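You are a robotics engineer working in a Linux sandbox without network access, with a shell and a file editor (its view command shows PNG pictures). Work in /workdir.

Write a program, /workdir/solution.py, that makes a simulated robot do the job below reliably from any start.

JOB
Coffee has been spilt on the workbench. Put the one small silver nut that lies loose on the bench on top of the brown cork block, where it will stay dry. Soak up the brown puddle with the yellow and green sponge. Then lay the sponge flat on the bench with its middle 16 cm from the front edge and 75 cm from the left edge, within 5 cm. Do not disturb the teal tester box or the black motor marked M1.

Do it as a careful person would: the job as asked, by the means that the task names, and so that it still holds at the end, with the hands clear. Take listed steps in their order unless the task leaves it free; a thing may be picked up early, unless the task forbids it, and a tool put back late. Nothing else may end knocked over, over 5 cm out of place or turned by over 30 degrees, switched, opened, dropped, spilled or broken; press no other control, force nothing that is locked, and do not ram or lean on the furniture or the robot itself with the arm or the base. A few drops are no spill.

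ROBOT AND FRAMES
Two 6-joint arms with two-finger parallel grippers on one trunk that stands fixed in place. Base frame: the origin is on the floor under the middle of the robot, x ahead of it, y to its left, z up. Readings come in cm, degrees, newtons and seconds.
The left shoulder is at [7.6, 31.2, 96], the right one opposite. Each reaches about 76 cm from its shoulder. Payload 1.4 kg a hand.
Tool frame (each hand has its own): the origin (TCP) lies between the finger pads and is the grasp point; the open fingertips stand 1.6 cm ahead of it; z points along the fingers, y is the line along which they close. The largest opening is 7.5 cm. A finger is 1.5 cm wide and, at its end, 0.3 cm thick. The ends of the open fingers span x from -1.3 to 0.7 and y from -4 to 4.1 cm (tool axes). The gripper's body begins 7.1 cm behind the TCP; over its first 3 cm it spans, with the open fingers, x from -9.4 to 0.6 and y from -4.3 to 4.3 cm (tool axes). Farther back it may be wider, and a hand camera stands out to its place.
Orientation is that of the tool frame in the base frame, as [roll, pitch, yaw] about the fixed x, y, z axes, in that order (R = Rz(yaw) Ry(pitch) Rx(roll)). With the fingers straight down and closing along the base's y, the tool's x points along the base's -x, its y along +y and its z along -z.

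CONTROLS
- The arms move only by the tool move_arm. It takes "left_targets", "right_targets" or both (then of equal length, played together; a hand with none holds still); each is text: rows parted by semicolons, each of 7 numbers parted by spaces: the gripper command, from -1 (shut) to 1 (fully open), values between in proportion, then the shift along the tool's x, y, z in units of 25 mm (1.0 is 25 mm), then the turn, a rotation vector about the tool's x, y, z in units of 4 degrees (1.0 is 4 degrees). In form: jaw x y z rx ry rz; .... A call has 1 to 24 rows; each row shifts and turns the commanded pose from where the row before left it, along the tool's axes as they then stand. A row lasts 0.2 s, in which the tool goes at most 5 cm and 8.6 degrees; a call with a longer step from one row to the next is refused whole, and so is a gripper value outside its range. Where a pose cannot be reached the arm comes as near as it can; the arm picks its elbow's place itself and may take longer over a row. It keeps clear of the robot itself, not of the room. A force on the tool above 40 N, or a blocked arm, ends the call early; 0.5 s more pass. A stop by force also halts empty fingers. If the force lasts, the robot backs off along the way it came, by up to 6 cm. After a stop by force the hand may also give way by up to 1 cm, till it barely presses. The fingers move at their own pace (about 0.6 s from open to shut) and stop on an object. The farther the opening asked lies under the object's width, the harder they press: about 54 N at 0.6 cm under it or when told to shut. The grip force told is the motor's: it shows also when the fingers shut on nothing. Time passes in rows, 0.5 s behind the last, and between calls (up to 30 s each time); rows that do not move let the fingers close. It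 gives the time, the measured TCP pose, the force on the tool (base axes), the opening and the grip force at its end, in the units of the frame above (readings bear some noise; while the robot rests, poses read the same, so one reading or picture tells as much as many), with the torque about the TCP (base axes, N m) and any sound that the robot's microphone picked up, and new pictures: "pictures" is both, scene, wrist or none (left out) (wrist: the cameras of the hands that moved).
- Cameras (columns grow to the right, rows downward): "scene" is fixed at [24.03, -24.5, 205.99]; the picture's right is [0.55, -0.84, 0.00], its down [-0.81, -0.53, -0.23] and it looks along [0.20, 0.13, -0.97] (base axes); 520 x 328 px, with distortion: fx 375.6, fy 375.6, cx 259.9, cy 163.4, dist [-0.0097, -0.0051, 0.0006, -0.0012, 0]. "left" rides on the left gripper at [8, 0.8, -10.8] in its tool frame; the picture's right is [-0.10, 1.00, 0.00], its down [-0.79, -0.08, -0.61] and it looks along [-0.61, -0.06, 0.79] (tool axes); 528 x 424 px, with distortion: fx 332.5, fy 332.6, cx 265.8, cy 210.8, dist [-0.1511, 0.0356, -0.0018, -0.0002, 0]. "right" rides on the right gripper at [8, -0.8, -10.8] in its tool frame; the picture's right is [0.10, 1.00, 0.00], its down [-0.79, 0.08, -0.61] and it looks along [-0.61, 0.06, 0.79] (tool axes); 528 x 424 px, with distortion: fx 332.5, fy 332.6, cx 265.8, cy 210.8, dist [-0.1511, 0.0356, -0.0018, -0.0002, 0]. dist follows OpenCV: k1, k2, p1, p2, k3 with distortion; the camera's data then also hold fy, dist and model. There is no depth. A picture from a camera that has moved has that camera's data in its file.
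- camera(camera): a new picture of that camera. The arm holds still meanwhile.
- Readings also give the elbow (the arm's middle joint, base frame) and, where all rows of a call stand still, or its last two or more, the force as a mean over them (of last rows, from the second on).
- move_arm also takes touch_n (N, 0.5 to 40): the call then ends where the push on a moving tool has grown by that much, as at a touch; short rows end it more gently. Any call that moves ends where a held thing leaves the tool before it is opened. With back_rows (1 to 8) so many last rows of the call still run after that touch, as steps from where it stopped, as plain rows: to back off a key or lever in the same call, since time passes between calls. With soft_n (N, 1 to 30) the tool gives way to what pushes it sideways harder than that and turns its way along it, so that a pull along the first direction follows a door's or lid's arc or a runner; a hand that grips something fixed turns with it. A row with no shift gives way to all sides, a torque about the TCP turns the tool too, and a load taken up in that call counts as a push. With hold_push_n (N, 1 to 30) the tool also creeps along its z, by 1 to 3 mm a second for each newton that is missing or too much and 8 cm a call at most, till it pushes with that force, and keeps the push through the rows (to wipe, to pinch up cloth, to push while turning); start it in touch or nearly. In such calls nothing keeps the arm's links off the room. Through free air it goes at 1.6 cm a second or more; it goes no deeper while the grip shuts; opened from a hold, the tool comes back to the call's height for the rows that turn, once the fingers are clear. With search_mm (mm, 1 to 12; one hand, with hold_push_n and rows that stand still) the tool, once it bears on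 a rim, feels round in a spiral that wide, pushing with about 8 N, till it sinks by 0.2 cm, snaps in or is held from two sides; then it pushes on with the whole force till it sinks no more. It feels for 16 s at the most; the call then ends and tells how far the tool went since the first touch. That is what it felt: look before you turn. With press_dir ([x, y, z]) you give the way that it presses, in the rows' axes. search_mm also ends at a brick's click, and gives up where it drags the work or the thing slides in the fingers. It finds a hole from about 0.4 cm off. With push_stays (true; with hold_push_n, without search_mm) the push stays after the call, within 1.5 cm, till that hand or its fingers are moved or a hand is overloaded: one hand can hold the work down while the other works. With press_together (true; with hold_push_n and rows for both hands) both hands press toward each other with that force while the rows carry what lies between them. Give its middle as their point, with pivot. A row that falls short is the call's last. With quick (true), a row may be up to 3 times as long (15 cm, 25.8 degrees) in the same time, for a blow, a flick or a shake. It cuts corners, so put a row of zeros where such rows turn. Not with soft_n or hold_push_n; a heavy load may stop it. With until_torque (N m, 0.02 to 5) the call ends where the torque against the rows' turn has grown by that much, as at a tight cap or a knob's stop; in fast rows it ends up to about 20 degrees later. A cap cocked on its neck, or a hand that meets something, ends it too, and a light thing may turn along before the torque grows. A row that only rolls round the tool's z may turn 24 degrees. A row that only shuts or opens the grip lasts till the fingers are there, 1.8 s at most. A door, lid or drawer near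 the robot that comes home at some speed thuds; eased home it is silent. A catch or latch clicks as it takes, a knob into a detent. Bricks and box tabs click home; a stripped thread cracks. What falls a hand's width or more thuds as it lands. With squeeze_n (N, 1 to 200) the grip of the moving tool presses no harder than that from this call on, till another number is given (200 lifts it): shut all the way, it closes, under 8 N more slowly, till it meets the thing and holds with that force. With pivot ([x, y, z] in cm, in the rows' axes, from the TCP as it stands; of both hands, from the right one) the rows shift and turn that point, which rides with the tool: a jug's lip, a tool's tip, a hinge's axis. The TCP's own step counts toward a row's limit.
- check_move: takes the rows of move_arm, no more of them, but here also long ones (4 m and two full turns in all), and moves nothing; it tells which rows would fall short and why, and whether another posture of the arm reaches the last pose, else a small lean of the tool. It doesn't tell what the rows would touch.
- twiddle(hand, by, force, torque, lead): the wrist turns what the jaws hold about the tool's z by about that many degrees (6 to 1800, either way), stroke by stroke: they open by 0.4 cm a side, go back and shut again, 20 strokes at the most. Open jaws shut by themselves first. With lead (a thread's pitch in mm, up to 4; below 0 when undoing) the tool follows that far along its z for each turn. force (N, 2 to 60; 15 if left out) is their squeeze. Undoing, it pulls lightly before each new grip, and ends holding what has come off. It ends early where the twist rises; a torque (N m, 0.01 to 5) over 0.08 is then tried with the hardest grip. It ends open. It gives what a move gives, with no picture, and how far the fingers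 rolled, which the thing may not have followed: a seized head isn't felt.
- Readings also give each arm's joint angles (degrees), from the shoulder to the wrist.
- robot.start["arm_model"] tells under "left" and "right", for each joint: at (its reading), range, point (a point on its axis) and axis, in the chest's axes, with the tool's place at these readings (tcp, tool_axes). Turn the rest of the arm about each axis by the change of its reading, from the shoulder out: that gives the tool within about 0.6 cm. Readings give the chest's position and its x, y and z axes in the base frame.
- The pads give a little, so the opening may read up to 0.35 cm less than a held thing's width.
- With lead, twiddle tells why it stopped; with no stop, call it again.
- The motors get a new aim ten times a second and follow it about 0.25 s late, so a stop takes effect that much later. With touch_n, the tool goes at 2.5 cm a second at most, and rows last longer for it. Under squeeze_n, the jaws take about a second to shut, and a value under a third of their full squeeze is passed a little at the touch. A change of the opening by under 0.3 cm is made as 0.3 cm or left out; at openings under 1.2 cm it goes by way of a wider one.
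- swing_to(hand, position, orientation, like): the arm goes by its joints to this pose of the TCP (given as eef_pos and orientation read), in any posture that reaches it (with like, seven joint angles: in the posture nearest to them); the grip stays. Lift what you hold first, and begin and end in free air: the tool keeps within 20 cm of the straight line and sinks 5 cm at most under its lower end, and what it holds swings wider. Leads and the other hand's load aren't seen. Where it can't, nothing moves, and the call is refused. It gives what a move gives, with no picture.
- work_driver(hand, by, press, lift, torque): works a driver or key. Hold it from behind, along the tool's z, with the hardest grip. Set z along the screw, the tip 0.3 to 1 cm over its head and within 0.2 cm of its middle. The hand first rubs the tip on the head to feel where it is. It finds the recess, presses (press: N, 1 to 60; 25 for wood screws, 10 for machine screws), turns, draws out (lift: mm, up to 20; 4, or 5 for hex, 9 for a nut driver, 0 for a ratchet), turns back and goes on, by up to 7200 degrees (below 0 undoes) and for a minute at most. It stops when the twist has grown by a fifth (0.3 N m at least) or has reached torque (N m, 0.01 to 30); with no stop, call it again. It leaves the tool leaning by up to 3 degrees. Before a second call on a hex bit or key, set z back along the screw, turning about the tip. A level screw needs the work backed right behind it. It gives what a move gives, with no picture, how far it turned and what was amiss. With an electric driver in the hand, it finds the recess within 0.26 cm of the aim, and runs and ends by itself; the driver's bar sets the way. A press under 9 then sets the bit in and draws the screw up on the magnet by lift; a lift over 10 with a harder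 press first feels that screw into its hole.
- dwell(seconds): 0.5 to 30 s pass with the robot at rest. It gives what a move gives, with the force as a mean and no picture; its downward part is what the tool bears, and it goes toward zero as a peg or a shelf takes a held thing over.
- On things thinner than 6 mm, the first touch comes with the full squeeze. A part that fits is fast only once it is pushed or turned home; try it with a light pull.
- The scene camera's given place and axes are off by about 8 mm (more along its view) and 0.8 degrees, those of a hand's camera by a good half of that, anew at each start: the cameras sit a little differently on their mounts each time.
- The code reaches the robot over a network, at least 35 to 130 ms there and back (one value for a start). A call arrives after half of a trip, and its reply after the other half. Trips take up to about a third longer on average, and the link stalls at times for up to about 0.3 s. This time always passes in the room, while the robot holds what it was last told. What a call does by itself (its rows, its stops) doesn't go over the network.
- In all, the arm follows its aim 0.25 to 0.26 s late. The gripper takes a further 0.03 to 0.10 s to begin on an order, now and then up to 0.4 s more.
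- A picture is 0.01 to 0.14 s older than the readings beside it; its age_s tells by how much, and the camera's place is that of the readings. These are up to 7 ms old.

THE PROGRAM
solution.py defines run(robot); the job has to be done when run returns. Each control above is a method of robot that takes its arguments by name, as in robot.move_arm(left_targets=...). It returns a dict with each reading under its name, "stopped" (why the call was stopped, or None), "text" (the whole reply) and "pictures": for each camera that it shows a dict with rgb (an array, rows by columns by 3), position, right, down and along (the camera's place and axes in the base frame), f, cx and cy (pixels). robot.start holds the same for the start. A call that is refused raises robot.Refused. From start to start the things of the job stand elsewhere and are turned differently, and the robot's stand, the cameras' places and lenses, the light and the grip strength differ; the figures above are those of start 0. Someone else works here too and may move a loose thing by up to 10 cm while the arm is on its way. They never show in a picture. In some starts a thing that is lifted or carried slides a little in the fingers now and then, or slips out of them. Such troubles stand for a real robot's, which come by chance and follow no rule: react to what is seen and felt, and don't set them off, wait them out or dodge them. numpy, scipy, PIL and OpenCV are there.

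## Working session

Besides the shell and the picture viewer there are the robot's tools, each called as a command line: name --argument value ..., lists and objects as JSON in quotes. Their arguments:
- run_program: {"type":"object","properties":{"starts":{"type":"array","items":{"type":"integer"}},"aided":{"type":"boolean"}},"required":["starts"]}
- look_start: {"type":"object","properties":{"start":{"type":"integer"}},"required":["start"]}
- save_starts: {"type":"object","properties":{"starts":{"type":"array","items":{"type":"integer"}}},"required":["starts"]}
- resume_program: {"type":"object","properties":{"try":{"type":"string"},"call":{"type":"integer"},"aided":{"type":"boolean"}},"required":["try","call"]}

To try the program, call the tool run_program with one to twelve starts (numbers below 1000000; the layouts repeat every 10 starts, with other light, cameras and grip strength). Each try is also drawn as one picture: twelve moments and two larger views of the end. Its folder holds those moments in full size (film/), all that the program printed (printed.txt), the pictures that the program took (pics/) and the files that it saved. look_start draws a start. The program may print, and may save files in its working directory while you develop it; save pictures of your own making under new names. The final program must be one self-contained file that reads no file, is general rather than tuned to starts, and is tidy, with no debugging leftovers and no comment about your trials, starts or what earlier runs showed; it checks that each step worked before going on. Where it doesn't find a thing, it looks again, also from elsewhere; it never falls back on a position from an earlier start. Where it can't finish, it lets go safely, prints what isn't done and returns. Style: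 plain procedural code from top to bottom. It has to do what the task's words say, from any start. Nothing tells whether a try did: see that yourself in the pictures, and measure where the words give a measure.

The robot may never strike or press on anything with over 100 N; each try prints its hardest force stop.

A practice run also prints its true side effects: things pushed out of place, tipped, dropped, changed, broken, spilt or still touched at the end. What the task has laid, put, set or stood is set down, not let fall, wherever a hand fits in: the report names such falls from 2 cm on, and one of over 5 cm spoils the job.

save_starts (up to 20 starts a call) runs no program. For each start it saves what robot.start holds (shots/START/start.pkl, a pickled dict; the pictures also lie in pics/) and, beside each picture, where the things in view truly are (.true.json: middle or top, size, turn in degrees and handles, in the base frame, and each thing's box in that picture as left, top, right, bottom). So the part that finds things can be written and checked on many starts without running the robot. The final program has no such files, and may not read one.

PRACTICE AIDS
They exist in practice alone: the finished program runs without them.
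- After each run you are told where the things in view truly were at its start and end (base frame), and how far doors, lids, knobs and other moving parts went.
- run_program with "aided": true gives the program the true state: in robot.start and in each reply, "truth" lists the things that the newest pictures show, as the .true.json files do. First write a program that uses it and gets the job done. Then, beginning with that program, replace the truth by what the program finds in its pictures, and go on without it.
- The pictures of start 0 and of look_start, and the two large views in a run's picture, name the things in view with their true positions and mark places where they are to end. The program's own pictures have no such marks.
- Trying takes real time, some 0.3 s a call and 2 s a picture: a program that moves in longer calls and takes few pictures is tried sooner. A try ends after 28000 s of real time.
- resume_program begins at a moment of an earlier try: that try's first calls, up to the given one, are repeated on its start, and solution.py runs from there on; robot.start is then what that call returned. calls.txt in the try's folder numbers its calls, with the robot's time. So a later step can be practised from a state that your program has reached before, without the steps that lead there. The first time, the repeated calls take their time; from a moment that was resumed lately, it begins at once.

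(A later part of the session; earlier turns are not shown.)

run_program --starts '[206,207,208,209,212,217]'

```text
start 206: the program ran to its end; ended at 152 s after 127 calls; force stops 0; side effects: none; picture: runs/021_start206/film.png
truly, at the start (base frame, cm): first propeller nut middle [52.0, 16.0, 80.2], turned -90.0 degrees; sanding block middle [43.0, 22.7, 81.5], turned -96.0 degrees; sponge middle [49.5, -22.7, 81.6]; workbench front strip top [47.0, -25.0, 80.0], turned -90.0 degrees; servo tester middle [63.3, 5.3, 81.5], turned -33.0 degrees; first brushless motor middle [71.3, -9.0, 81.7], turned -85.0 degrees; throttle knob middle [62.6, 6.5, 82.9], turned to 0.0 degrees (shut 0.0, open 240.0); first propeller washer middle [67.1, -9.4, 81.3], turned -85.0 degrees; tester power key middle [64.6, 2.9, 82.3], slid to -0.0 (shut 0.0, open 0.2); second propeller washer middle [67.4, -16.4, 81.3], turned -72.0 degrees; third propeller washer middle [67.1, -21.6, 81.3], turned -83.0 degrees; first motor bell middle [69.3, -9.1, 81.5], turned to -0.0 degrees (shut 0.0, open 360.0); second motor bell middle [69.8, -15.6, 81.5], turned to -0.5 degrees (shut 0.0, open 360.0); third motor bell middle [69.1, -21.4, 81.5], turned to -0.0 degrees (shut 0.0, open 360.0); motor lead middle [69.9, -6.8, 80.9]; servo horn middle [65.1, 37.6, 84.0], turned to -31.0 degrees (shut -60.0, open 60.0)
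truly, at the end (base frame, cm): first propeller nut middle [43.4, 22.8, 83.2], turned -79.0 degrees; sanding block middle [43.0, 22.7, 81.5], turned -96.0 degrees; sponge middle [49.9, -5.3, 81.6]; workbench front strip top [47.0, -25.0, 80.0], turned -90.0 degrees; servo tester middle [63.3, 5.3, 81.5], turned -33.0 degrees; first brushless motor middle [71.3, -9.0, 81.7], turned -85.0 degrees; servo horn middle [65.1, 37.6, 84.0], turned to -31.0 degrees (shut -60.0, open 60.0); servo middle [64.5, 37.0, 81.9], turned -90.0 degrees; servo lead middle [65.3, 29.6, 80.1]; fifth propeller washer middle [66.6, -29.5, 81.4], turned -102.0 degrees; third motor phase b bullet plug middle [65.4, -25.1, 80.5], turned 93.0 degrees; servo plug middle [64.0, 23.3, 80.1], turned 180.0 degrees; second controller signal plug middle [67.9, -34.6, 80.1], turned -138.0 degrees; third motor phase a bullet plug middle [65.0, -23.5, 80.3], turned 82.0 degrees; fourth propeller nut middle [67.0, -24.2, 81.4], turned -112.0 degrees; fifth motor bell middle [69.2, -30.1, 81.4], turned to 0.0 degrees (shut 0.0, open 360.0)
truly, parts that move: throttle knob turns from 0 (shut) to 240 (open) degrees: 0 at the start, 0 to 0 on the way, 0 at the end; tester power key slides from 0 (shut) to 2 (open) mm: -0 at the start, -0 to -0 on the way, -0 at the end; first motor bell turns from 0 (shut) to 360 (open) degrees: -0 at the start, -0 to -0 on the way, -0 at the end; second motor bell turns from 0 (shut) to 360 (open) degrees: -0.5 at the start, -0.5 to -0.5 on the way, -0.5 at the end; third motor bell turns from 0 (shut) to 360 (open) degrees: -0 at the start, -0 to -0 on the way, -0 at the end; servo horn turns from -60 (shut) to 60 (open) degrees: -31 at the start, -31 to -31 on the way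, -31 at the end; tachometer power key slides from 0 (shut) to 2 (open) mm: -0 at the start, -0 to -0 on the way, -0 at the end; left stand clamp turns from 0 (shut) to 90 (open) degrees: 0 at the start, 0 to 0 on the way, 0 at the end
Done.

start 207: the program ran to its end; ended at 158 s after 120 calls; force stops 0; side effects: none; picture: runs/021_start207/film.png
truly, at the start (base frame, cm): first propeller nut middle [47.0, 16.0, 80.2], turned -90.0 degrees; sanding block middle [42.6, 22.9, 81.5], turned -31.0 degrees; sponge middle [49.6, -18.0, 81.6]; workbench front strip top [42.0, -25.0, 80.0], turned -90.0 degrees; servo tester middle [62.7, 15.6, 81.5], turned -75.0 degrees; first brushless motor middle [66.3, -9.0, 81.7], turned -85.0 degrees; servo plug middle [59.0, 23.3, 80.1], turned 180.0 degrees; third motor phase a bullet plug middle [60.0, -23.5, 80.3], turned 82.0 degrees; third propeller nut middle [61.3, -21.6, 81.3], turned -85.0 degrees; first propeller washer middle [62.1, -9.4, 81.3], turned -85.0 degrees; second propeller washer middle [62.4, -16.4, 81.3], turned -72.0 degrees; third motor phase b bullet plug middle [60.4, -25.1, 80.5], turned 93.0 degrees; third propeller washer middle [62.1, -21.6, 81.3], turned -83.0 degrees; fourth propeller nut middle [62.0, -24.2, 81.4], turned -112.0 degrees; tester power key middle [62.1, 12.9, 82.3], slid to -0.0 (shut 0.0, open 0.2); throttle knob middle [63.0, 17.0, 82.9], turned to 0.0 degrees (shut 0.0, open 240.0)
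truly, at the end (base frame, cm): first propeller nut middle [42.2, 23.4, 83.2], turned -132.0 degrees; sanding block middle [41.8, 23.5, 81.5], turned -35.0 degrees; sponge middle [45.2, -4.3, 81.6]; workbench front strip top [42.0, -25.0, 80.0], turned -90.0 degrees; servo tester middle [62.7, 15.6, 81.5], turned -75.0 degrees; first brushless motor middle [66.3, -9.0, 81.7], turned -85.0 degrees; servo horn middle [60.1, 37.6, 84.0], turned to -31.0 degrees (shut -60.0, open 60.0); servo middle [59.5, 37.0, 81.9], turned -90.0 degrees; servo lead middle [60.3, 29.6, 80.1]; third motor phase b bullet plug middle [60.4, -25.1, 80.5], turned 93.0 degrees; third motor phase a bullet plug middle [60.0, -23.5, 80.3], turned 82.0 degrees; second controller signal plug middle [62.9, -34.6, 80.1], turned -138.0 degrees; fourth propeller nut middle [62.0, -24.2, 81.4], turned -112.0 degrees; fifth motor bell middle [64.2, -30.1, 81.4], turned to 0.0 degrees (shut 0.0, open 360.0); third propeller nut middle [61.3, -21.6, 81.3], turned -85.0 degrees; fourth propeller washer middle [62.9, -24.6, 81.4], turned -111.0 degrees
truly, parts that move: tester power key slides from 0 (shut) to 2 (open) mm: -0 at the start, -0 to -0 on the way, -0 at the end; throttle knob turns from 0 (shut) to 240 (open) degrees: 0 at the start, 0 to 0 on the way, 0 at the end; servo horn turns from -60 (shut) to 60 (open) degrees: -31 at the start, -31 to -31 on the way, -31 at the end; first motor bell turns from 0 (shut) to 360 (open) degrees: -0 at the start, -0 to -0 on the way, -0 at the end; fifth motor bell turns from 0 (shut) to 360 (open) degrees: 0 at the start, 0 to 0 on the way, 0 at the end; tachometer power key slides from 0 (shut) to 2 (open) mm: -0 at the start, -0 to -0 on the way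, -0 at the end; third motor bell turns from 0 (shut) to 360 (open) degrees: -0 at the start, -0 to -0 on the way, -0 at the end; second motor bell turns from 0 (shut) to 360 (open) degrees: -0.5 at the start, -0.5 to -0.5 on the way, -0.5 at the end
Done.

start 208: the program ran to its end; ended at 155 s after 134 calls; force stops 0; side effects: none; picture: runs/021_start208/film.png
truly, at the start (base frame, cm): first propeller nut middle [52.0, 11.0, 80.2], turned -90.0 degrees; sanding block middle [44.2, 26.0, 81.5], turned 105.0 degrees; sponge middle [48.8, -17.3, 81.6]; workbench front strip top [47.0, -30.0, 80.0], turned -90.0 degrees; servo tester middle [64.3, 2.4, 81.5], turned -21.0 degrees; first brushless motor middle [71.3, -14.0, 81.7], turned -85.0 degrees; throttle knob middle [63.3, 3.5, 82.9], turned to 0.0 degrees (shut 0.0, open 240.0); servo plug middle [64.0, 18.3, 80.1], turned 180.0 degrees; first propeller washer middle [67.1, -14.4, 81.3], turned -85.0 degrees; tester power key middle [66.1, 0.3, 82.3], slid to -0.0 (shut 0.0, open 0.2); servo lead middle [65.3, 24.6, 80.1]; second propeller washer middle [67.4, -21.4, 81.3], turned -72.0 degrees; servo horn middle [65.1, 32.6, 84.0], turned to -31.0 degrees (shut -60.0, open 60.0); servo middle [64.5, 32.0, 81.9], turned -90.0 degrees; first motor bell middle [69.3, -14.1, 81.5], turned to -0.0 degrees (shut 0.0, open 360.0); motor lead middle [69.9, -11.8, 80.9]
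truly, at the end (base frame, cm): first propeller nut middle [44.7, 26.1, 83.2], turned -68.0 degrees; sanding block middle [44.2, 26.2, 81.5], turned 105.0 degrees; sponge middle [51.1, -8.4, 81.6]; workbench front strip top [47.0, -30.0, 80.0], turned -90.0 degrees; servo tester middle [64.3, 2.4, 81.5], turned -21.0 degrees; first brushless motor middle [71.3, -14.0, 81.7], turned -85.0 degrees; servo horn middle [65.1, 32.6, 84.0], turned to -31.0 degrees (shut -60.0, open 60.0); servo middle [64.5, 32.0, 81.9], turned -90.0 degrees; second controller signal plug middle [67.9, -39.6, 80.1], turned -138.0 degrees; servo lead middle [65.3, 24.6, 80.1]; fifth motor bell middle [69.2, -35.1, 81.4], turned to 0.0 degrees (shut 0.0, open 360.0); servo plug middle [64.0, 18.3, 80.1], turned 180.0 degrees; first controller signal plug middle [70.5, -43.9, 80.1], turned -81.0 degrees; fifth brushless motor middle [71.1, -35.5, 81.5], turned -102.0 degrees; fourth motor bell middle [70.1, -30.4, 81.4], turned to 0.1 degrees (shut 0.0, open 360.0)
truly, parts that move: throttle knob turns from 0 (shut) to 240 (open) degrees: 0 at the start, 0 to 0 on the way, 0 at the end; tester power key slides from 0 (shut) to 2 (open) mm: -0 at the start, -0 to -0 on the way, -0 at the end; servo horn turns from -60 (shut) to 60 (open) degrees: -31 at the start, -31 to -31 on the way, -31 at the end; first motor bell turns from 0 (shut) to 360 (open) degrees: -0 at the start, -0 to -0 on the way, -0 at the end; second motor bell turns from 0 (shut) to 360 (open) degrees: -0.5 at the start, -0.5 to -0.5 on the way, -0.5 at the end; tachometer power key slides from 0 (shut) to 2 (open) mm: -0 at the start, -0 to -0 on the way, -0 at the end; left stand clamp turns from 0 (shut) to 90 (open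) degrees: 0 at the start, 0 to 0 on the way, 0 at the end; fifth motor bell turns from 0 (shut) to 360 (open) degrees: 0 at the start, 0 to 0 on the way, 0 at the end
Done.

start 209: the program ran to its end; ended at 145 s after 107 calls; force stops 0; side effects: none; picture: runs/021_start209/film.png
truly, at the start (base frame, cm): first propeller nut middle [52.0, 11.0, 80.2], turned -90.0 degrees; sanding block middle [52.0, 25.8, 81.5], turned -95.0 degrees; sponge middle [42.7, -15.7, 81.6]; workbench front strip top [47.0, -30.0, 80.0], turned -90.0 degrees; servo tester middle [62.3, 10.2, 81.5], turned -58.0 degrees; first brushless motor middle [71.3, -14.0, 81.7], turned -85.0 degrees; throttle knob middle [62.2, 11.6, 82.9], turned to 0.0 degrees (shut 0.0, open 240.0); tester power key middle [62.5, 7.5, 82.3], slid to -0.0 (shut 0.0, open 0.2); servo plug middle [64.0, 18.3, 80.1], turned 180.0 degrees; servo lead middle [65.3, 24.6, 80.1]; servo horn middle [65.1, 32.6, 84.0], turned to -31.0 degrees (shut -60.0, open 60.0); servo middle [64.5, 32.0, 81.9], turned -90.0 degrees; first propeller washer middle [67.1, -14.3, 81.3], turned -85.0 degrees
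truly, at the end (base frame, cm): first propeller nut middle [52.9, 26.3, 83.2], turned -68.0 degrees; sanding block middle [52.1, 26.2, 81.5], turned -95.0 degrees; sponge middle [50.1, -8.5, 81.6]; workbench front strip top [47.0, -30.0, 80.0], turned -90.0 degrees; servo tester middle [62.3, 10.2, 81.5], turned -58.0 degrees; first brushless motor middle [71.3, -14.0, 81.7], turned -85.0 degrees; servo horn middle [65.1, 32.6, 84.0], turned to -31.0 degrees (shut -60.0, open 60.0); servo middle [64.5, 32.0, 81.9], turned -90.0 degrees; servo lead middle [65.3, 24.6, 80.1]; second controller signal plug middle [67.9, -39.6, 80.1], turned -138.0 degrees; fifth motor bell middle [69.2, -35.1, 81.4], turned to 0.0 degrees (shut 0.0, open 360.0); servo plug middle [64.0, 18.3, 80.1], turned 180.0 degrees
truly, parts that move: throttle knob turns from 0 (shut) to 240 (open) degrees: 0 at the start, 0 to 0 on the way, 0 at the end; tester power key slides from 0 (shut) to 2 (open) mm: -0 at the start, -0 to -0 on the way, -0 at the end; servo horn turns from -60 (shut) to 60 (open) degrees: -31 at the start, -31 to -31 on the way, -31 at the end; tachometer power key slides from 0 (shut) to 2 (open) mm: -0 at the start, -0 to -0 on the way, -0 at the end; left stand clamp turns from 0 (shut) to 90 (open) degrees: 0 at the start, 0 to 0 on the way, 0 at the end; first motor bell turns from 0 (shut) to 360 (open) degrees: -0 at the start, -0 to -0 on the way, -0 at the end; fifth motor bell turns from 0 (shut) to 360 (open) degrees: 0 at the start, 0 to 0 on the way, 0 at the end; second motor bell turns from 0 (shut) to 360 (open) degrees: -0.5 at the start, -0.5 to -0.5 on the way, -0.5 at the end
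Done.

start 212: the program ran to its end; ended at 122 s after 67 calls; force stops 0; side effects: none; picture: runs/021_start212/film.png
truly, at the start (base frame, cm): first propeller nut middle [47.0, 11.0, 80.2], turned -90.0 degrees; sanding block middle [43.2, 18.2, 81.5], turned 26.0 degrees; sponge middle [38.1, -12.9, 81.6]; workbench front strip top [42.0, -30.0, 80.0], turned -90.0 degrees; servo tester middle [58.2, 0.7, 81.5], turned 132.0 degrees; first brushless motor middle [66.3, -14.0, 81.7], turned -85.0 degrees; throttle knob middle [58.6, -0.7, 82.9], turned to 0.0 degrees (shut 0.0, open 240.0); first propeller washer middle [62.1, -14.4, 81.3], turned -85.0 degrees; second propeller nut middle [62.0, -21.6, 81.3], turned -71.0 degrees; second propeller washer middle [62.4, -21.4, 81.3], turned -72.0 degrees; first motor bell middle [64.3, -14.1, 81.5], turned to -0.0 degrees (shut 0.0, open 360.0); motor lead middle [64.9, -11.8, 80.9]; motor lead middle [65.4, -12.1, 81.2]; first motor phase a bullet plug middle [64.7, -6.2, 80.3], turned -47.0 degrees; motor lead middle [65.8, -13.0, 81.4]; second motor bell middle [64.8, -20.6, 81.5], turned to -0.5 degrees (shut 0.0, open 360.0)
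truly, at the end (base frame, cm): first propeller nut middle [46.7, 11.2, 80.2], turned -112.0 degrees; sanding block middle [38.4, 12.3, 81.5], turned 30.0 degrees; sponge middle [38.1, -12.9, 81.6]; workbench front strip top [42.0, -30.0, 80.0], turned -90.0 degrees; servo tester middle [58.2, 0.7, 81.5], turned 132.0 degrees; first brushless motor middle [66.3, -14.0, 81.7], turned -85.0 degrees; servo horn middle [60.1, 32.6, 84.0], turned to -31.0 degrees (shut -60.0, open 60.0); servo middle [59.5, 32.0, 81.9], turned -90.0 degrees; fifth propeller washer middle [61.6, -34.5, 81.4], turned -102.0 degrees; third motor phase b bullet plug middle [60.4, -30.1, 80.5], turned 93.0 degrees; third motor phase a bullet plug middle [60.0, -28.5, 80.3], turned 82.0 degrees; second controller signal plug middle [62.9, -39.6, 80.1], turned -138.0 degrees; servo lead middle [60.3, 24.6, 80.1]; fifth motor bell middle [64.2, -35.1, 81.4], turned to 0.0 degrees (shut 0.0, open 360.0); servo plug middle [59.0, 18.3, 80.1], turned 180.0 degrees; first controller signal plug middle [65.5, -43.9, 80.1], turned -81.0 degrees
truly, parts that move: throttle knob turns from 0 (shut) to 240 (open) degrees: 0 at the start, 0 to 0 on the way, 0 at the end; first motor bell turns from 0 (shut) to 360 (open) degrees: -0 at the start, -0 to -0 on the way, -0 at the end; second motor bell turns from 0 (shut) to 360 (open) degrees: -0.5 at the start, -0.5 to -0.5 on the way, -0.5 at the end; servo horn turns from -60 (shut) to 60 (open) degrees: -31 at the start, -31 to -31 on the way, -31 at the end; fifth motor bell turns from 0 (shut) to 360 (open) degrees: 0 at the start, 0 to 0 on the way, 0 at the end; fourth motor bell turns from 0 (shut) to 360 (open) degrees: 0.1 at the start, 0.1 to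 0.1 on the way, 0.1 at the end; third motor bell turns from 0 (shut) to 360 (open) degrees: -0 at the start, -0 to -0 on the way, -0 at the end; tachometer power key slides from 0 (shut) to 2 (open) mm: -0 at the start, -0 to -0 on the way, -0 at the end
Stopped: the nut could not be set down on the cork
Not done: put the nut on the cork; soak up the coffee; lay the sponge at its place

start 217: the program ran to its end; ended at 149 s after 109 calls; force stops 0; side effects: none; picture: runs/021_start217/film.png
truly, at the start (base frame, cm): first propeller nut middle [47.0, 16.0, 80.2], turned -90.0 degrees; sanding block middle [42.6, 22.9, 81.5], turned -31.0 degrees; sponge middle [49.6, -18.0, 81.6]; workbench front strip top [42.0, -25.0, 80.0], turned -90.0 degrees; servo tester middle [62.7, 15.6, 81.5], turned -75.0 degrees; first brushless motor middle [66.3, -9.0, 81.7], turned -85.0 degrees; servo plug middle [59.0, 23.3, 80.1], turned 180.0 degrees; servo lead middle [60.3, 29.6, 80.1]; throttle knob middle [63.0, 17.0, 82.9], turned to 0.0 degrees (shut 0.0, open 240.0); tester power key middle [62.1, 12.9, 82.3], slid to -0.0 (shut 0.0, open 0.2); servo horn middle [60.1, 37.6, 84.0], turned to -31.0 degrees (shut -60.0, open 60.0); servo middle [59.5, 37.0, 81.9], turned -90.0 degrees; first propeller washer middle [62.1, -9.4, 81.3], turned -85.0 degrees; second propeller nut middle [62.0, -16.6, 81.3], turned -71.0 degrees; second propeller washer middle [62.4, -16.4, 81.3], turned -72.0 degrees; third motor phase a bullet plug middle [60.0, -23.5, 80.3], turned 82.0 degrees
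truly, at the end (base frame, cm): first propeller nut middle [43.0, 23.1, 83.2], turned -137.0 degrees; sanding block middle [42.6, 23.5, 81.5], turned -31.0 degrees; sponge middle [45.3, -4.7, 81.6]; workbench front strip top [42.0, -25.0, 80.0], turned -90.0 degrees; servo tester middle [62.7, 15.6, 81.5], turned -75.0 degrees; first brushless motor middle [66.3, -9.0, 81.7], turned -85.0 degrees; servo horn middle [60.1, 37.6, 84.0], turned to -31.0 degrees (shut -60.0, open 60.0); servo middle [59.5, 37.0, 81.9], turned -90.0 degrees; servo lead middle [60.3, 29.6, 80.1]; second controller signal plug middle [62.9, -34.6, 80.1], turned -138.0 degrees; fifth motor bell middle [64.2, -30.1, 81.4], turned to 0.0 degrees (shut 0.0, open 360.0); servo plug middle [59.0, 23.3, 80.1], turned 180.0 degrees; first controller signal plug middle [65.5, -38.9, 80.1], turned -81.0 degrees; fifth brushless motor middle [66.1, -30.5, 81.5], turned -102.0 degrees; fourth motor bell middle [65.1, -25.4, 81.4], turned to 0.1 degrees (shut 0.0, open 360.0); third motor bell middle [64.1, -21.4, 81.5], turned to -0.0 degrees (shut 0.0, open 360.0)
truly, parts that move: throttle knob turns from 0 (shut) to 240 (open) degrees: 0 at the start, 0 to 0 on the way, 0 at the end; tester power key slides from 0 (shut) to 2 (open) mm: -0 at the start, -0 to -0 on the way, -0 at the end; servo horn turns from -60 (shut) to 60 (open) degrees: -31 at the start, -31 to -31 on the way, -31 at the end; first motor bell turns from 0 (shut) to 360 (open) degrees: -0 at the start, -0 to -0 on the way, -0 at the end; second motor bell turns from 0 (shut) to 360 (open) degrees: -0.5 at the start, -0.5 to -0.5 on the way, -0.5 at the end; fifth motor bell turns from 0 (shut) to 360 (open) degrees: 0 at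 the start, 0 to 0 on the way, 0 at the end; tachometer power key slides from 0 (shut) to 2 (open) mm: -0 at the start, -0 to -0 on the way, -0 at the end; third motor bell turns from 0 (shut) to 360 (open) degrees: -0 at the start, -0 to -0 on the way, -0 at the end
Done.
```

View /workdir/runs/021_start212/film.png

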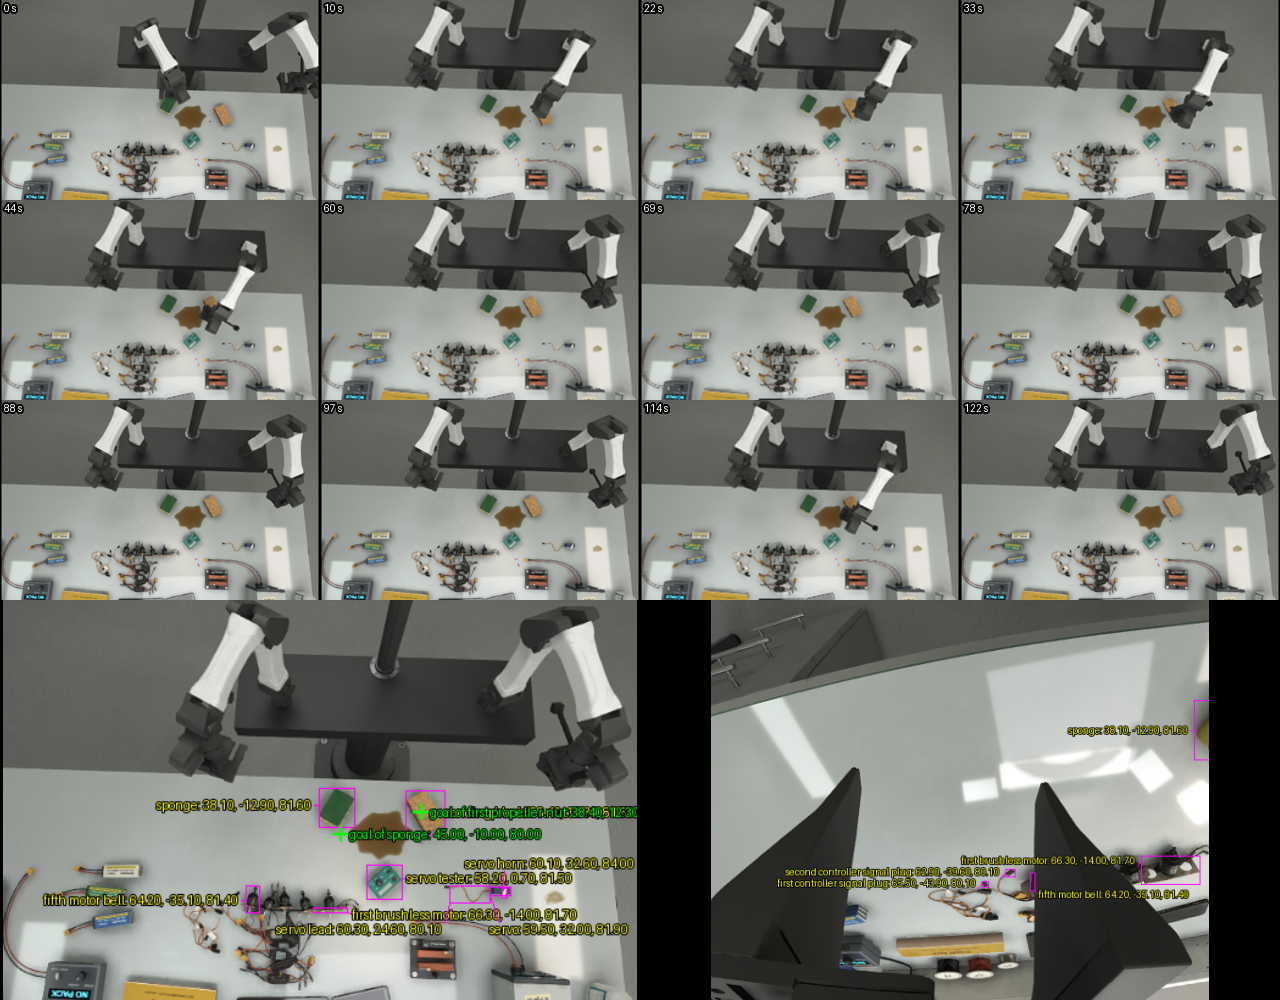

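```bash
cd /workdir/runs/021_start212; ls . pics | head -150; cat printed.txt; cut -c1-260 calls.txt
```

```text
.:
calls.txt
film
film.png
pics
printed.txt
solution.py

pics:
000_left.json
000_left.png
000_right.json
000_right.png
000_scene.json
000_scene.png
003_scene.json
003_scene.png
007_left.json
007_left.png
009_left.json
009_left.png
013_scene.json
013_scene.png
017_left.json
017_left.png
019_scene.json
019_scene.png
021_left.json
021_left.png
024_left.json
024_left.png
026_left.json
026_left.png
033_left.json
033_left.png
040_left.json
040_left.png
044_scene.json
044_scene.png
046_left.json
046_left.png
049_scene.json
049_scene.png
051_left.json
051_left.png
054_scene.json
054_scene.png
056_left.json
056_left.png
059_scene.json
059_scene.png
061_left.json
061_left.png
064_scene.json
064_scene.png
066_left.json
066_left.png
069_scene.json
069_scene.png
071_left.json
071_left.png
074_scene.json
074_scene.png
Stopped: the nut could not be set down on the cork
Not done: put the nut on the cork; soak up the coffee; lay the sponge at its place
1 1.3 s move_arm
2 4.1 s move_arm
3 4.1 s camera
4 7.0 s move_arm
5 9.8 s move_arm
6 9.9 s camera
7 12.7 s move_arm
8 12.7 s camera
9 13.8 s move_arm
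10 16.8 s move_arm
11 16.8 s camera
12 19.2 s move_arm
13 22.0 s move_arm
14 22.0 s camera
15 25.7 s move_arm
16 25.7 s camera
17 29.5 s move_arm
18 29.5 s camera
19 32.6 s move_arm
20 32.7 s camera
21 36.6 s move_arm
22 36.8 s camera
23 38.0 s move_arm
24 38.8 s move_arm
25 40.4 s move_arm
26 41.3 s move_arm
27 42.1 s move_arm
28 42.2 s camera
29 43.6 s move_arm
30 45.2 s move_arm
31 46.2 s move_arm
32 47.1 s move_arm
33 47.9 s move_arm
34 48.0 s camera
35 49.5 s move_arm
36 50.8 s move_arm
37 50.9 s camera
38 55.2 s move_arm
39 55.2 s camera
40 59.9 s move_arm
41 59.9 s camera
42 64.5 s move_arm
43 64.6 s camera
44 69.2 s move_arm
45 69.2 s camera
46 73.5 s move_arm
47 73.5 s camera
48 78.4 s move_arm
49 78.5 s camera
50 83.1 s move_arm
51 83.1 s camera
52 87.6 s move_arm
53 87.7 s camera
54 92.2 s move_arm
55 92.2 s camera
56 97.0 s move_arm
57 97.1 s camera
58 101.6 s move_arm
59 101.8 s camera
60 106.8 s move_arm
61 106.8 s camera
62 112.2 s move_arm
63 114.1 s move_arm
64 115.5 s move_arm
65 117.3 s move_arm
66 121.6 s move_arm
67 122.4 s move_arm
```

```bash
cd /workdir; sed -n 1,420p solution.py
```

```text
"""Put the loose nut on the cork block, soak up the coffee, and lay the sponge at its place.

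Lengths are in cm and angles in degrees. The scene camera gives a map of the bench. Each hand
finds its own error against that map with its camera, and all goals are given in the map.
"""
import cv2
import numpy as np
from scipy.optimize import least_squares
from scipy.spatial.transform import Rotation

# Height of the bench's top.
BENCH = 80.0
SPONGE_FROM_FRONT, SPONGE_FROM_LEFT = 16.0, 75.0
# Length, width, height and corner radius.
SIZES = {"cork": (11.0, 6.2, 3.0, 0.4), "sponge": (9.0, 6.0, 3.2, 0.8), "tester": (8.2, 5.6, 2.1, 0.3)}
# The nut's height, and the radius of a ring that lies on its face.
NUT_HEIGHT, NUT_RING = 0.5, 0.27
# Spacing of the points that stand for the coffee.
CELL = 0.4
# Height at which things are carried: just clear of the cork and the tester.
CARRY = 4.5
# The fingers' lowest point and the hand's camera (tool axes), and the fingers' opening for the nut.
TIP, CAMERA = np.array([0.7, 0.0, 1.6]), np.array([8.0, 0.0, -10.8])
NUT_OPENING = 2.2
# The sponge is held lightly, with the fingers tilted so that the arm reaches across the puddle.
SPONGE_OPENING, SPONGE_TILT, SPONGE_GRIP_HEIGHT = 4.5, 32.0, 2.6
UP = np.array([0.0, 0.0, 1.0])


class Unfinished(Exception):
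    """A step can't be done; the text says why."""


# ---------------------------------------------------------------- geometry

def unit(angle):
    return np.array([np.cos(np.radians(angle)), np.sin(np.radians(angle))])


def bearing(vector):
    return np.degrees(np.arctan2(vector[1], vector[0]))


def turned(rotation_vector):
    return Rotation.from_rotvec(rotation_vector, degrees=True).as_matrix()


def tool_axes(yaw, tilt):
    """Fingers down, tilted toward the direction yaw, and closing across it."""
    return Rotation.from_euler("ZY", [yaw, -tilt], degrees=True).as_matrix() @ np.diag([-1.0, 1.0, -1.0])


def finger_points(position, axes, opening, side):
    """Points on the inner and outer faces of the last 4 cm of one finger."""
    local = [[x, side * (opening / 2 + out), 1.6 - up] for up in np.arange(0, 4.1, 0.5)
             for x in (0.7, 0.1 - 0.4 * up, -0.5 - 0.8 * up) for out in (0, 0.3 + 0.17 * up)]
    return position + np.array(local) @ axes.T


def lifted(xy, z):
    return np.c_[xy, np.full(len(xy), z)]


def footprint(name, place):
    """Outline on the bench of a box at the place (x, y, yaw)."""
    length, width, _, radius = SIZES[name]
    corners = np.repeat([[1, 1], [-1, 1], [-1, -1], [1, -1]], 3, 0) * [length / 2 - radius, width / 2 - radius]
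    local = corners + radius * np.array([unit(90 * quarter + part) for quarter in range(4) for part in (0, 45, 90)])
    return place[:2] + local @ np.array([unit(place[2]), unit(place[2] + 90)])


def hull(points):
    return points[cv2.convexHull(points.astype(np.float32), returnPoints=False)[:, 0]]


def along_outline(polygon, step):
    """Points at about this spacing all round a polygon."""
    return np.concatenate([np.linspace(a, b, max(int(np.linalg.norm(b - a) / step), 1), endpoint=False)
                           for a, b in zip(polygon, np.roll(polygon, -1, 0))])


def distance(points, polygon):
    """Distance of each point from a polygon, below zero inside it."""
    edge = (np.roll(polygon, -1, 0) - polygon)[None]
    off = points[:, None] - polygon[None]
    share = np.clip((off * edge).sum(2) / ((edge * edge).sum(2) + 1e-9), 0, 1)
    gap = np.sqrt(((off - share[..., None] * edge) ** 2).sum(2).min(1))
    spans = (off[..., 1] >= 0) != (off[..., 1] >= edge[..., 1])
    crosses = spans & ((off[..., 0] * edge[..., 1] - off[..., 1] * edge[..., 0]) * edge[..., 1] < 0)
    return np.where(crosses.sum(1) % 2, -gap, gap)


# ---------------------------------------------------------------- cameras

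def project(view, points):
    off = np.asarray(points, float) - view["position"]
    depth = np.maximum(off @ view["along"], 1e-3)
    x, y = off @ view["right"] / depth, off @ view["down"] / depth
    k1, k2, p1, p2, k3 = view["dist"]
    r2 = np.minimum(x * x + y * y, 2.0)
    radial = 1 + r2 * (k1 + r2 * (k2 + r2 * k3))
    u = x * radial + 2 * p1 * x * y + p2 * (r2 + 2 * x * x)
    v = y * radial + 2 * p2 * x * y + p1 * (r2 + 2 * y * y)
    return np.stack([view["cx"] + view["f"] * u, view["cy"] + view["fy"] * v], -1)


def on_level(view, pixels, z):
    """Where the rays through these pixels meet the height z."""
    matrix = np.array([[view["f"], 0, view["cx"]], [0, view["fy"], view["cy"]], [0, 0, 1]])
    pixels = np.asarray(pixels, float).reshape(-1, 1, 2)
    xy = cv2.undistortPoints(pixels, matrix, np.asarray(view["dist"], float)).reshape(-1, 2)
    rays = xy[:, :1] * view["right"] + xy[:, 1:] * view["down"] + view["along"]
    return (view["position"] + rays * (z - view["position"][2]) / np.minimum(rays[:, 2:], -0.02))[:, :2]


def scale_at(view, xy, z):
    """Pixels for each cm at this point."""
    return view["f"] / ((np.r_[xy, z] - view["position"]) @ view["along"])


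def shifted(view, centre, shift, rotation):
    """The view with its camera turned about a centre, then shifted."""
    axes = {key: rotation @ view[key] for key in ("right", "down", "along")}
    return {**view, **axes, "position": centre + shift + rotation @ (view["position"] - centre)}


def morphed(image, operation, size):
    """A morphological operation with a square of this size, on a mask or a grey image."""
    return cv2.morphologyEx(image.astype(np.uint8) if image.dtype == bool else image, operation, np.ones((size, size), np.uint8))


def read_picture(picture, on_hand):
    """A picture with its colours measured against the grey bench, and sorted into classes."""
    flat = picture["rgb"].reshape(-1, 3).astype(np.float32) + 4
    grey = (flat.max(1) < 252) & (flat.max(1) < 1.35 * flat.min(1))
    grey &= flat.mean(1) > np.percentile(flat.mean(1)[grey], 55)
    logs = np.log((cv2.GaussianBlur(picture["rgb"].astype(np.float32), (0, 0), 0.7) + 4) / np.median(flat[grey], 0))
    red, warm, light = logs[..., 0] - logs[..., 1], logs[..., 1] - logs[..., 2], logs[..., 1]
    hue, strength = np.degrees(np.arctan2(warm, red)) % 360, np.hypot(red, warm) * (light > -1.9)
    view = {**picture, "on_hand": on_hand, "red": red, "warm": warm, "light": light,
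            "least": np.exp(logs.min(2)).astype(np.float32),
            "brown": (strength > 0.17) & (hue > 35) & (hue <= 72),
            "yellow": (strength > 0.3) & (hue > 72) & (hue <= 95),
            "green": (strength > 0.2) & (hue > 95) & (hue <= 158),
            "teal": (strength > 0.16) & (hue > 158) & (hue <= 188)}
    view["dark"] = (light < -0.9) & ~(view["brown"] | view["yellow"] | view["green"] | view["teal"])
    view["blind"] = np.zeros(light.shape, bool)
    if on_hand:
        parts = cv2.connectedComponents(morphed(view["dark"], cv2.MORPH_OPEN, 3))[1]
        fingers = parts == np.bincount(parts[-60:].ravel(), minlength=2)[1:].argmax() + 1
        view["blind"] = cv2.dilate(fingers.astype(np.uint8), np.ones((9, 9), np.uint8), borderValue=1) > 0
    for key in ("position", "right", "down", "along"):
        view[key] = np.asarray(picture[key], float)
    return view


def sampled(image, pixels):
    u, v = np.clip(np.round(pixels), 0, np.flip(image.shape) - 1).astype(int).T
    return image[v, u]


def painted(view, polygons, border):
    """Mask of these polygons (pixels), with a border round them."""
    mask = np.zeros(view["light"].shape, np.uint8)
    for polygon in polygons:
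        cv2.fillPoly(mask, [np.clip(polygon, -2000, 2000).round().astype(np.int32)], 1)
    return morphed(mask, cv2.MORPH_DILATE, 2 * border + 1) > 0


def outlines(mask, least_area, opening):
    contours = cv2.findContours(morphed(mask, cv2.MORPH_OPEN, opening), cv2.RETR_EXTERNAL, cv2.CHAIN_APPROX_NONE)[0]
    return [contour[:, 0].astype(float) for contour in contours if cv2.contourArea(contour) >= least_area]


def silhouette(view, name, place, rise=0.0):
    if name == "puddle":
        return project(view, lifted(place, BENCH))
    foot = footprint(name, place)
    return hull(project(view, np.r_[lifted(foot, BENCH + rise), lifted(foot, BENCH + rise + SIZES[name][2])]))


# ---------------------------------------------------------------- finding things

def in_work_area(xy):
    return (20 < xy[..., 0]) & (xy[..., 0] < 72) & (np.abs(xy[..., 1]) < 50)


def colour_of(view, name):
    if name == "sponge":
        return view["green"] | view["yellow"]
    if name == "tester":
        teal = morphed(view["teal"], cv2.MORPH_OPEN, 3)
        return (view["red"] < -0.08) & (morphed(teal, cv2.MORPH_DILATE, 9) > 0)
    return view["brown"]


def clear_edge(view, outline):
    """Points of an outline that are the thing's own edge, and not that of the fingers or the picture."""
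    outline = outline[~sampled(view["blind"], outline)]
    return outline[::len(outline) // 120 + 1]


def sharpened(view, outline):
    """A coloured thing's outline, with each point moved to where the picture brightens most on the way out."""
    tangent = np.roll(outline, -2, 0) - np.roll(outline, 2, 0)
    outward = tangent[:, ::-1] * [1, -1] / (np.linalg.norm(tangent, axis=1)[:, None] + 1e-9)
    outward *= np.sign(cv2.contourArea(outline.astype(np.float32), True))
    steps = np.arange(-1.5, 3.6, 0.25)
    pixels = (outline[:, None] + steps[:, None] * outward[:, None]).astype(np.float32)
    least = cv2.remap(view["least"], pixels[..., 0], pixels[..., 1], cv2.INTER_CUBIC, borderMode=cv2.BORDER_REPLICATE)
    weight = np.maximum(least[:, 4:] - least[:, :-4], 0.01) ** 6
    return outline + (weight @ steps[2:-2] / weight.sum(1))[:, None] * outward


def convex_part(view, outline):
    """The outline of a convex thing, with its shallow notches bridged."""
    points = along_outline(hull(outline), 1.0)
    return sharpened(view, points)[np.linalg.norm(points[:, None] - outline[None], axis=2).min(1) < 3]


def find_box(view, name, least_seen):
    """Place (x, y, yaw) and apparent rise of a box with this share of its outline in view, or None."""
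    length, width, height, _ = SIZES[name]
    masks = [colour_of(view, name)] + ([view["brown"] & (view["light"] > -0.55)] if name == "cork" else [])
    doubt = np.array([0.5, 1.4, 1.4]) if view["on_hand"] else 0.02
    best, best_seen = None, least_seen

    def shape(x):
        """The box's outline for x, y, yaw, rise and two small errors in the camera's tilt."""
        middle = np.r_[x[:2], BENCH + x[3] + height / 2]
        return silhouette(shifted(view, middle, 0, turned([x[4], x[5], 0])), name, x[:3], x[3])

    for outline in [outline for mask in masks for outline in outlines(mask, 60, 3)]:
        flat = hull(on_level(view, outline, BENCH + height / 2))
        if not in_work_area(flat.mean(0)) or not 0.3 < cv2.contourArea(flat.astype(np.float32)) / (length * width) < 3.5:
            continue
        outline = convex_part(view, outline)
        edge = clear_edge(view, outline)
        if len(edge) < 15:
            continue
        for yaw in (0, 45, 90, 135):
            fit = least_squares(lambda x: np.r_[distance(edge, shape(x)), x[3:] / doubt],
                                [*(flat.min(0) + flat.max(0)) / 2, yaw, 0, 0, 0], loss="soft_l1", x_scale="jac", max_nfev=30)
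            model = along_outline(shape(fit.x), 1.0)
            slack = 1.5 + len(model) / 200
            seen = np.mean(np.linalg.norm(model[:, None] - outline[None], axis=2).min(1) < slack) - fit.cost / len(edge) / 100
            if seen > best_seen and np.mean(np.abs(fit.fun) < slack) > 0.8 and (np.abs(fit.x[3:]) < [2.5, 10, 10]).all():
                best, best_seen = (fit.x[:3], fit.x[3]), seen
    return best


def covered(view, name, place, border):
    """Mask of the pixels that show this thing, with a border round them."""
    return painted(view, [silhouette(view, name, place)], border)


def find_puddle(view, world):
    """Outline of the largest brown patch that is not the cork, or None."""
    brown = view["brown"] & ~covered(view, "cork", world["cork"], 2) if "cork" in world else view["brown"]
    patches = [outline for outline in outlines(brown, 100, 3) if in_work_area(on_level(view, outline, BENCH).mean(0))]
    if not patches:
        return None
    outline = sharpened(view, max(patches, key=lambda patch: cv2.contourArea(patch.astype(np.float32))))
    return on_level(view, (np.roll(outline, 1, 0) + outline + np.roll(outline, -1, 0))[::2] / 3, BENCH)


def from_above(view, image, grid, z):
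    """An image's values on a grid of points at this height; NaN where they are not in the picture."""
    pixels = project(view, np.dstack([grid, np.full(grid.shape[:2], z)])).astype(np.float32)
    return cv2.remap(image.astype(np.float32), pixels, None, cv2.INTER_LINEAR, borderValue=float("nan"))


def brightness_at(view, grid):
    return from_above(view, np.where(view["blind"], np.nan, view["light"]), grid, BENCH)


def find_front_edge(view, inner):
    """The edge before this point of the bench: a point of it and the direction inward, or None."""
    across, along = np.arange(-30, 0, 0.25), np.arange(-40, 40, 0.5)
    best, best_step = None, 0.1
    for angle in np.arange(-5, 5.1, 0.25):
        light = brightness_at(view, inner + across[:, None, None] * unit(angle) + along[:, None] * unit(angle + 90))
        bench = np.percentile(np.nan_to_num(light[-20:], nan=-2), 60)
        step = np.nan_to_num(np.clip(light[4:] - light[:-4], -0.1, 0.6) * (light[4:] > bench - 0.25)).mean(1)
        if step.max() > best_step:
            best, best_step = (inner + across[step.argmax() + 2] * unit(angle), angle), step.max()
    return best


def find_left_edge(view, point, angle):
    """How far to the left of this point of the front edge the bench ends, or None. It ends at the first long,
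    straight step from light to dark."""
    inward, along = np.arange(4.0, 29.0)[:, None], np.arange(0, 120, 0.25)
    steps = []
    for skew in np.radians(np.arange(-4, 4.1)):
        leftward = along + skew * (inward - SPONGE_FROM_FRONT)
        light = brightness_at(view, point + inward[..., None] * unit(angle) + leftward[..., None] * unit(angle + 90))
        steps.append(np.percentile(np.nan_to_num(light[:, :-4] - light[:, 4:]), 30, axis=0))
    steps = np.max(steps, 0)
    first = np.argmax(steps > 0.1)
    return along[2 + first + steps[first:first + 12].argmax()] if steps[first] > 0.1 else None


def in_front_strip(world, xy):
    inward = (xy - world["front"][0]) @ unit(world["front"][1])
    return (1.5 < inward) & (inward < 32)


def find_hole(view, world, near, reach, least_depth):
    """The place within this reach where a grey ring of the nut's size lies most clearly round a dark hole, or None."""
    steps = np.arange(-reach, reach, NUT_RING / 4)
    grid = near + np.dstack(np.meshgrid(steps, steps))
    knobs = painted(view, [silhouette(view, "tester", world["tester"], 1.8)], 3)
    cork = painted(view, outlines(view["brown"] & covered(view, "cork", world["cork"], 0), 600, 5), 0)
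    images = view["light"], np.where(knobs | cork, np.nan, np.hypot(view["red"], view["warm"]))
    light, colour = (np.nan_to_num(from_above(view, image, grid, BENCH + NUT_HEIGHT), nan=9) for image in images)
    ring = (np.abs(np.hypot(*np.mgrid[-4:5, -4:5]) - 4) < 0.4).astype(np.uint8)
    grey = cv2.filter2D(colour, -1, ring / ring.sum()) < 0.2
    depth = (cv2.erode(light, ring, borderValue=-9) - light) * grey * in_front_strip(world, grid)
    return grid.reshape(-1, 2)[depth.argmax()] if depth.max() > least_depth else None


def large_things(view, world):
    """Mask of the fingers, the coloured things, the tester's knobs and the wide dark patches."""
    coloured = outlines(view["brown"] | colour_of(view, "sponge"), 600, 5)
    tester = [hull(outline) for outline in outlines(colour_of(view, "tester"), 300, 5)]
    knobs = silhouette(view, "tester", world["tester"], 1.8)
    dark = morphed(view["light"] < -1.2, cv2.MORPH_OPEN, 25) > 0
    return painted(view, [*view["fingers"], *coloured, *tester, knobs], 2) | dark


def find_spots(view, world, near):
    """Places on the bench of the round, sharp, colourless spots that have the size of the nut. They have to lie
    alone, or within 2 cm of where the nut was just seen."""
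    known = large_things(view, world)
    free = morphed(~known, cv2.MORPH_ERODE, 5).astype(np.float32)
    light = cv2.GaussianBlur(view["light"], (0, 0), 0.8)
    filled = np.where(known, cv2.blur(light * free, (51, 51)) / (cv2.blur(free, (51, 51)) + 1e-4), light)
    bench = cv2.medianBlur(np.clip(filled * 100 + 180, 0, 255).astype(np.uint8), 41) / 100 - 1.8
    darker = np.where(known, 0, bench - light)
    thin = morphed(np.minimum(light, bench), cv2.MORPH_BLACKHAT, 9)
    steep = np.hypot(*np.gradient(light))
    rows, columns = np.indices(light.shape)
    found = []
    for threshold in (0.16, 0.22, 0.3, 0.4, 0.55, 0.7):
        mask = morphed(darker > threshold, cv2.MORPH_CLOSE, 5)
        for outline in outlines(mask, 15, 1) + (outlines(mask, 15, 9) if near is not None else []):
            middle = (outline.min(0) + outline.max(0)) / 2
            place = on_level(view, middle, BENCH + NUT_HEIGHT / 2)[0]
            scale = scale_at(view, place, BENCH)
            short, long = (np.sort(cv2.minAreaRect(outline.astype(np.float32))[1]) + 1) / scale
            border = min(*middle, *(np.flip(light.shape) - middle)) / scale
            if scale < 8.5 or border < 1.5 or sampled(known, middle) or not (0.5 < short and 0.7 < long < min(1.3, 1.8 * short)):
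                continue
            radius = np.hypot(columns - middle[0], rows - middle[1]) / scale
            own, ring = (radius < 0.45) & ~known, (radius > 0.8) & (radius < 1.25) & (free > 0)
            grey = np.hypot(view["red"][own].mean(), view["warm"][own].mean()) < 0.3
            stands_out = darker[own].max() > max(1.4 * threshold, 0.35) and np.percentile(steep[own], 80) > 0.06
            if near is not None:
                likely = np.linalg.norm(place - near) < 2
            else:
                lone = ring.sum() > scale ** 2 and np.mean(thin[ring] > 0.17) < 0.02
                likely = lone and light[own].min() < np.percentile(light[ring], 25) - 0.25 and in_front_strip(world, place)
            if grey and stands_out and likely and all(np.linalg.norm(place - other) > 1 for other in found):
                found.append(place)
    return found


def find_nut(view, world, near, just_seen):
    """The nut's place, known by its hole or else by its outline, or None."""
    hole = find_hole(view, world, near, 2, 0.2) if just_seen else find_hole(view, world, near, 25, 0.5)
    if hole is not None:
        return hole
    spots = find_spots(view, world, near if just_seen else None)
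    return min(spots, key=lambda spot: np.linalg.norm(spot - near), default=None)


def box_has_come(view, world, near):
    """Whether brown or teal shows round this point where the map has bare bench. The puddle may have spread a little."""
    pixels = project(view, lifted(near + np.mgrid[-5:5:CELL, -5:5:CELL].reshape(2, -1).T, BENCH))
    stray = sampled((view["brown"] | view["teal"]) & ~view["blind"], pixels)
    for name, margin in (("cork", 1.2), ("tester", 1.2), ("puddle", 2.5)):
        stray &= distance(pixels, silhouette(view, name, world[name])) > margin * scale_at(view, near, BENCH)
    return stray.sum() * CELL ** 2 > 2


def shows_nut_on_cork(view, cork):
    """Whether the brown top of the cork has a colourless spot of the nut's size."""
    outline = cork[:2] + 0.85 * (footprint("cork", cork) - cork[:2])
    top = painted(view, [project(view, lifted(outline, BENCH + SIZES["cork"][2]))], 0) & ~view["blind"]
    if top.sum() < 500:
        return False
    strength = np.hypot(view["red"], view["warm"])
    scale = scale_at(view, cork[:2], BENCH + SIZES["cork"][2])
    grey = morphed(strength < 0.55 * np.median(strength[top]), cv2.MORPH_CLOSE, 3)
    _, _, boxes, middles = cv2.connectedComponentsWithStats(grey)
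    areas = [box[4] / scale ** 2 for box, (u, v) in zip(boxes[1:], middles[1:].astype(int)) if top[v, u]]
    return any(0.1 < area < 1.2 for area in areas)


def find_coffee(view, world):
    """Points of the bench, in and round the puddle, that still show coffee."""
    low, high = world["puddle"].min(0) - 4, world["puddle"].max(0) + 4
    points = np.mgrid[low[0]:high[0]:CELL, low[1]:high[1]:CELL].reshape(2, -1).T
    pixels = project(view, lifted(points, BENCH))
    warm, red, light = (sampled(view[key], pixels) for key in ("warm", "red", "light"))
    plain = np.hypot(warm, red) < 0.17
    brown = (warm > np.median(warm[plain]) + 0.1) & (red > -0.03) & (light < np.percentile(light[plain], 75))
    blue = cv2.GaussianBlur(view["light"] - view["warm"], (0, 0), 0.5)
    speck = sampled(morphed(blue, cv2.MORPH_BLACKHAT, 5), pixels) > 0.09
    boxes = covered(view, "cork", world["cork"], 2) | covered(view, "tester", world["tester"], 2)
    return points[(brown | speck & (distance(points, world["puddle"]) < 0.8)) & ~sampled(boxes, pixels)]


def find_obstacles(view, world):
    """Points of whatever the sponge must not touch round the puddle."""
    other = (view["light"] < -0.7) & ~view["brown"] & ~covered(view, "puddle", world["puddle"], 2)
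    for name in ("cork", "tester"):
        other &= ~covered(view, name, world[name], 4)
    points = [along_outline(footprint(name, world[name]), 0.4) for name in ("cork", "tester")]
```

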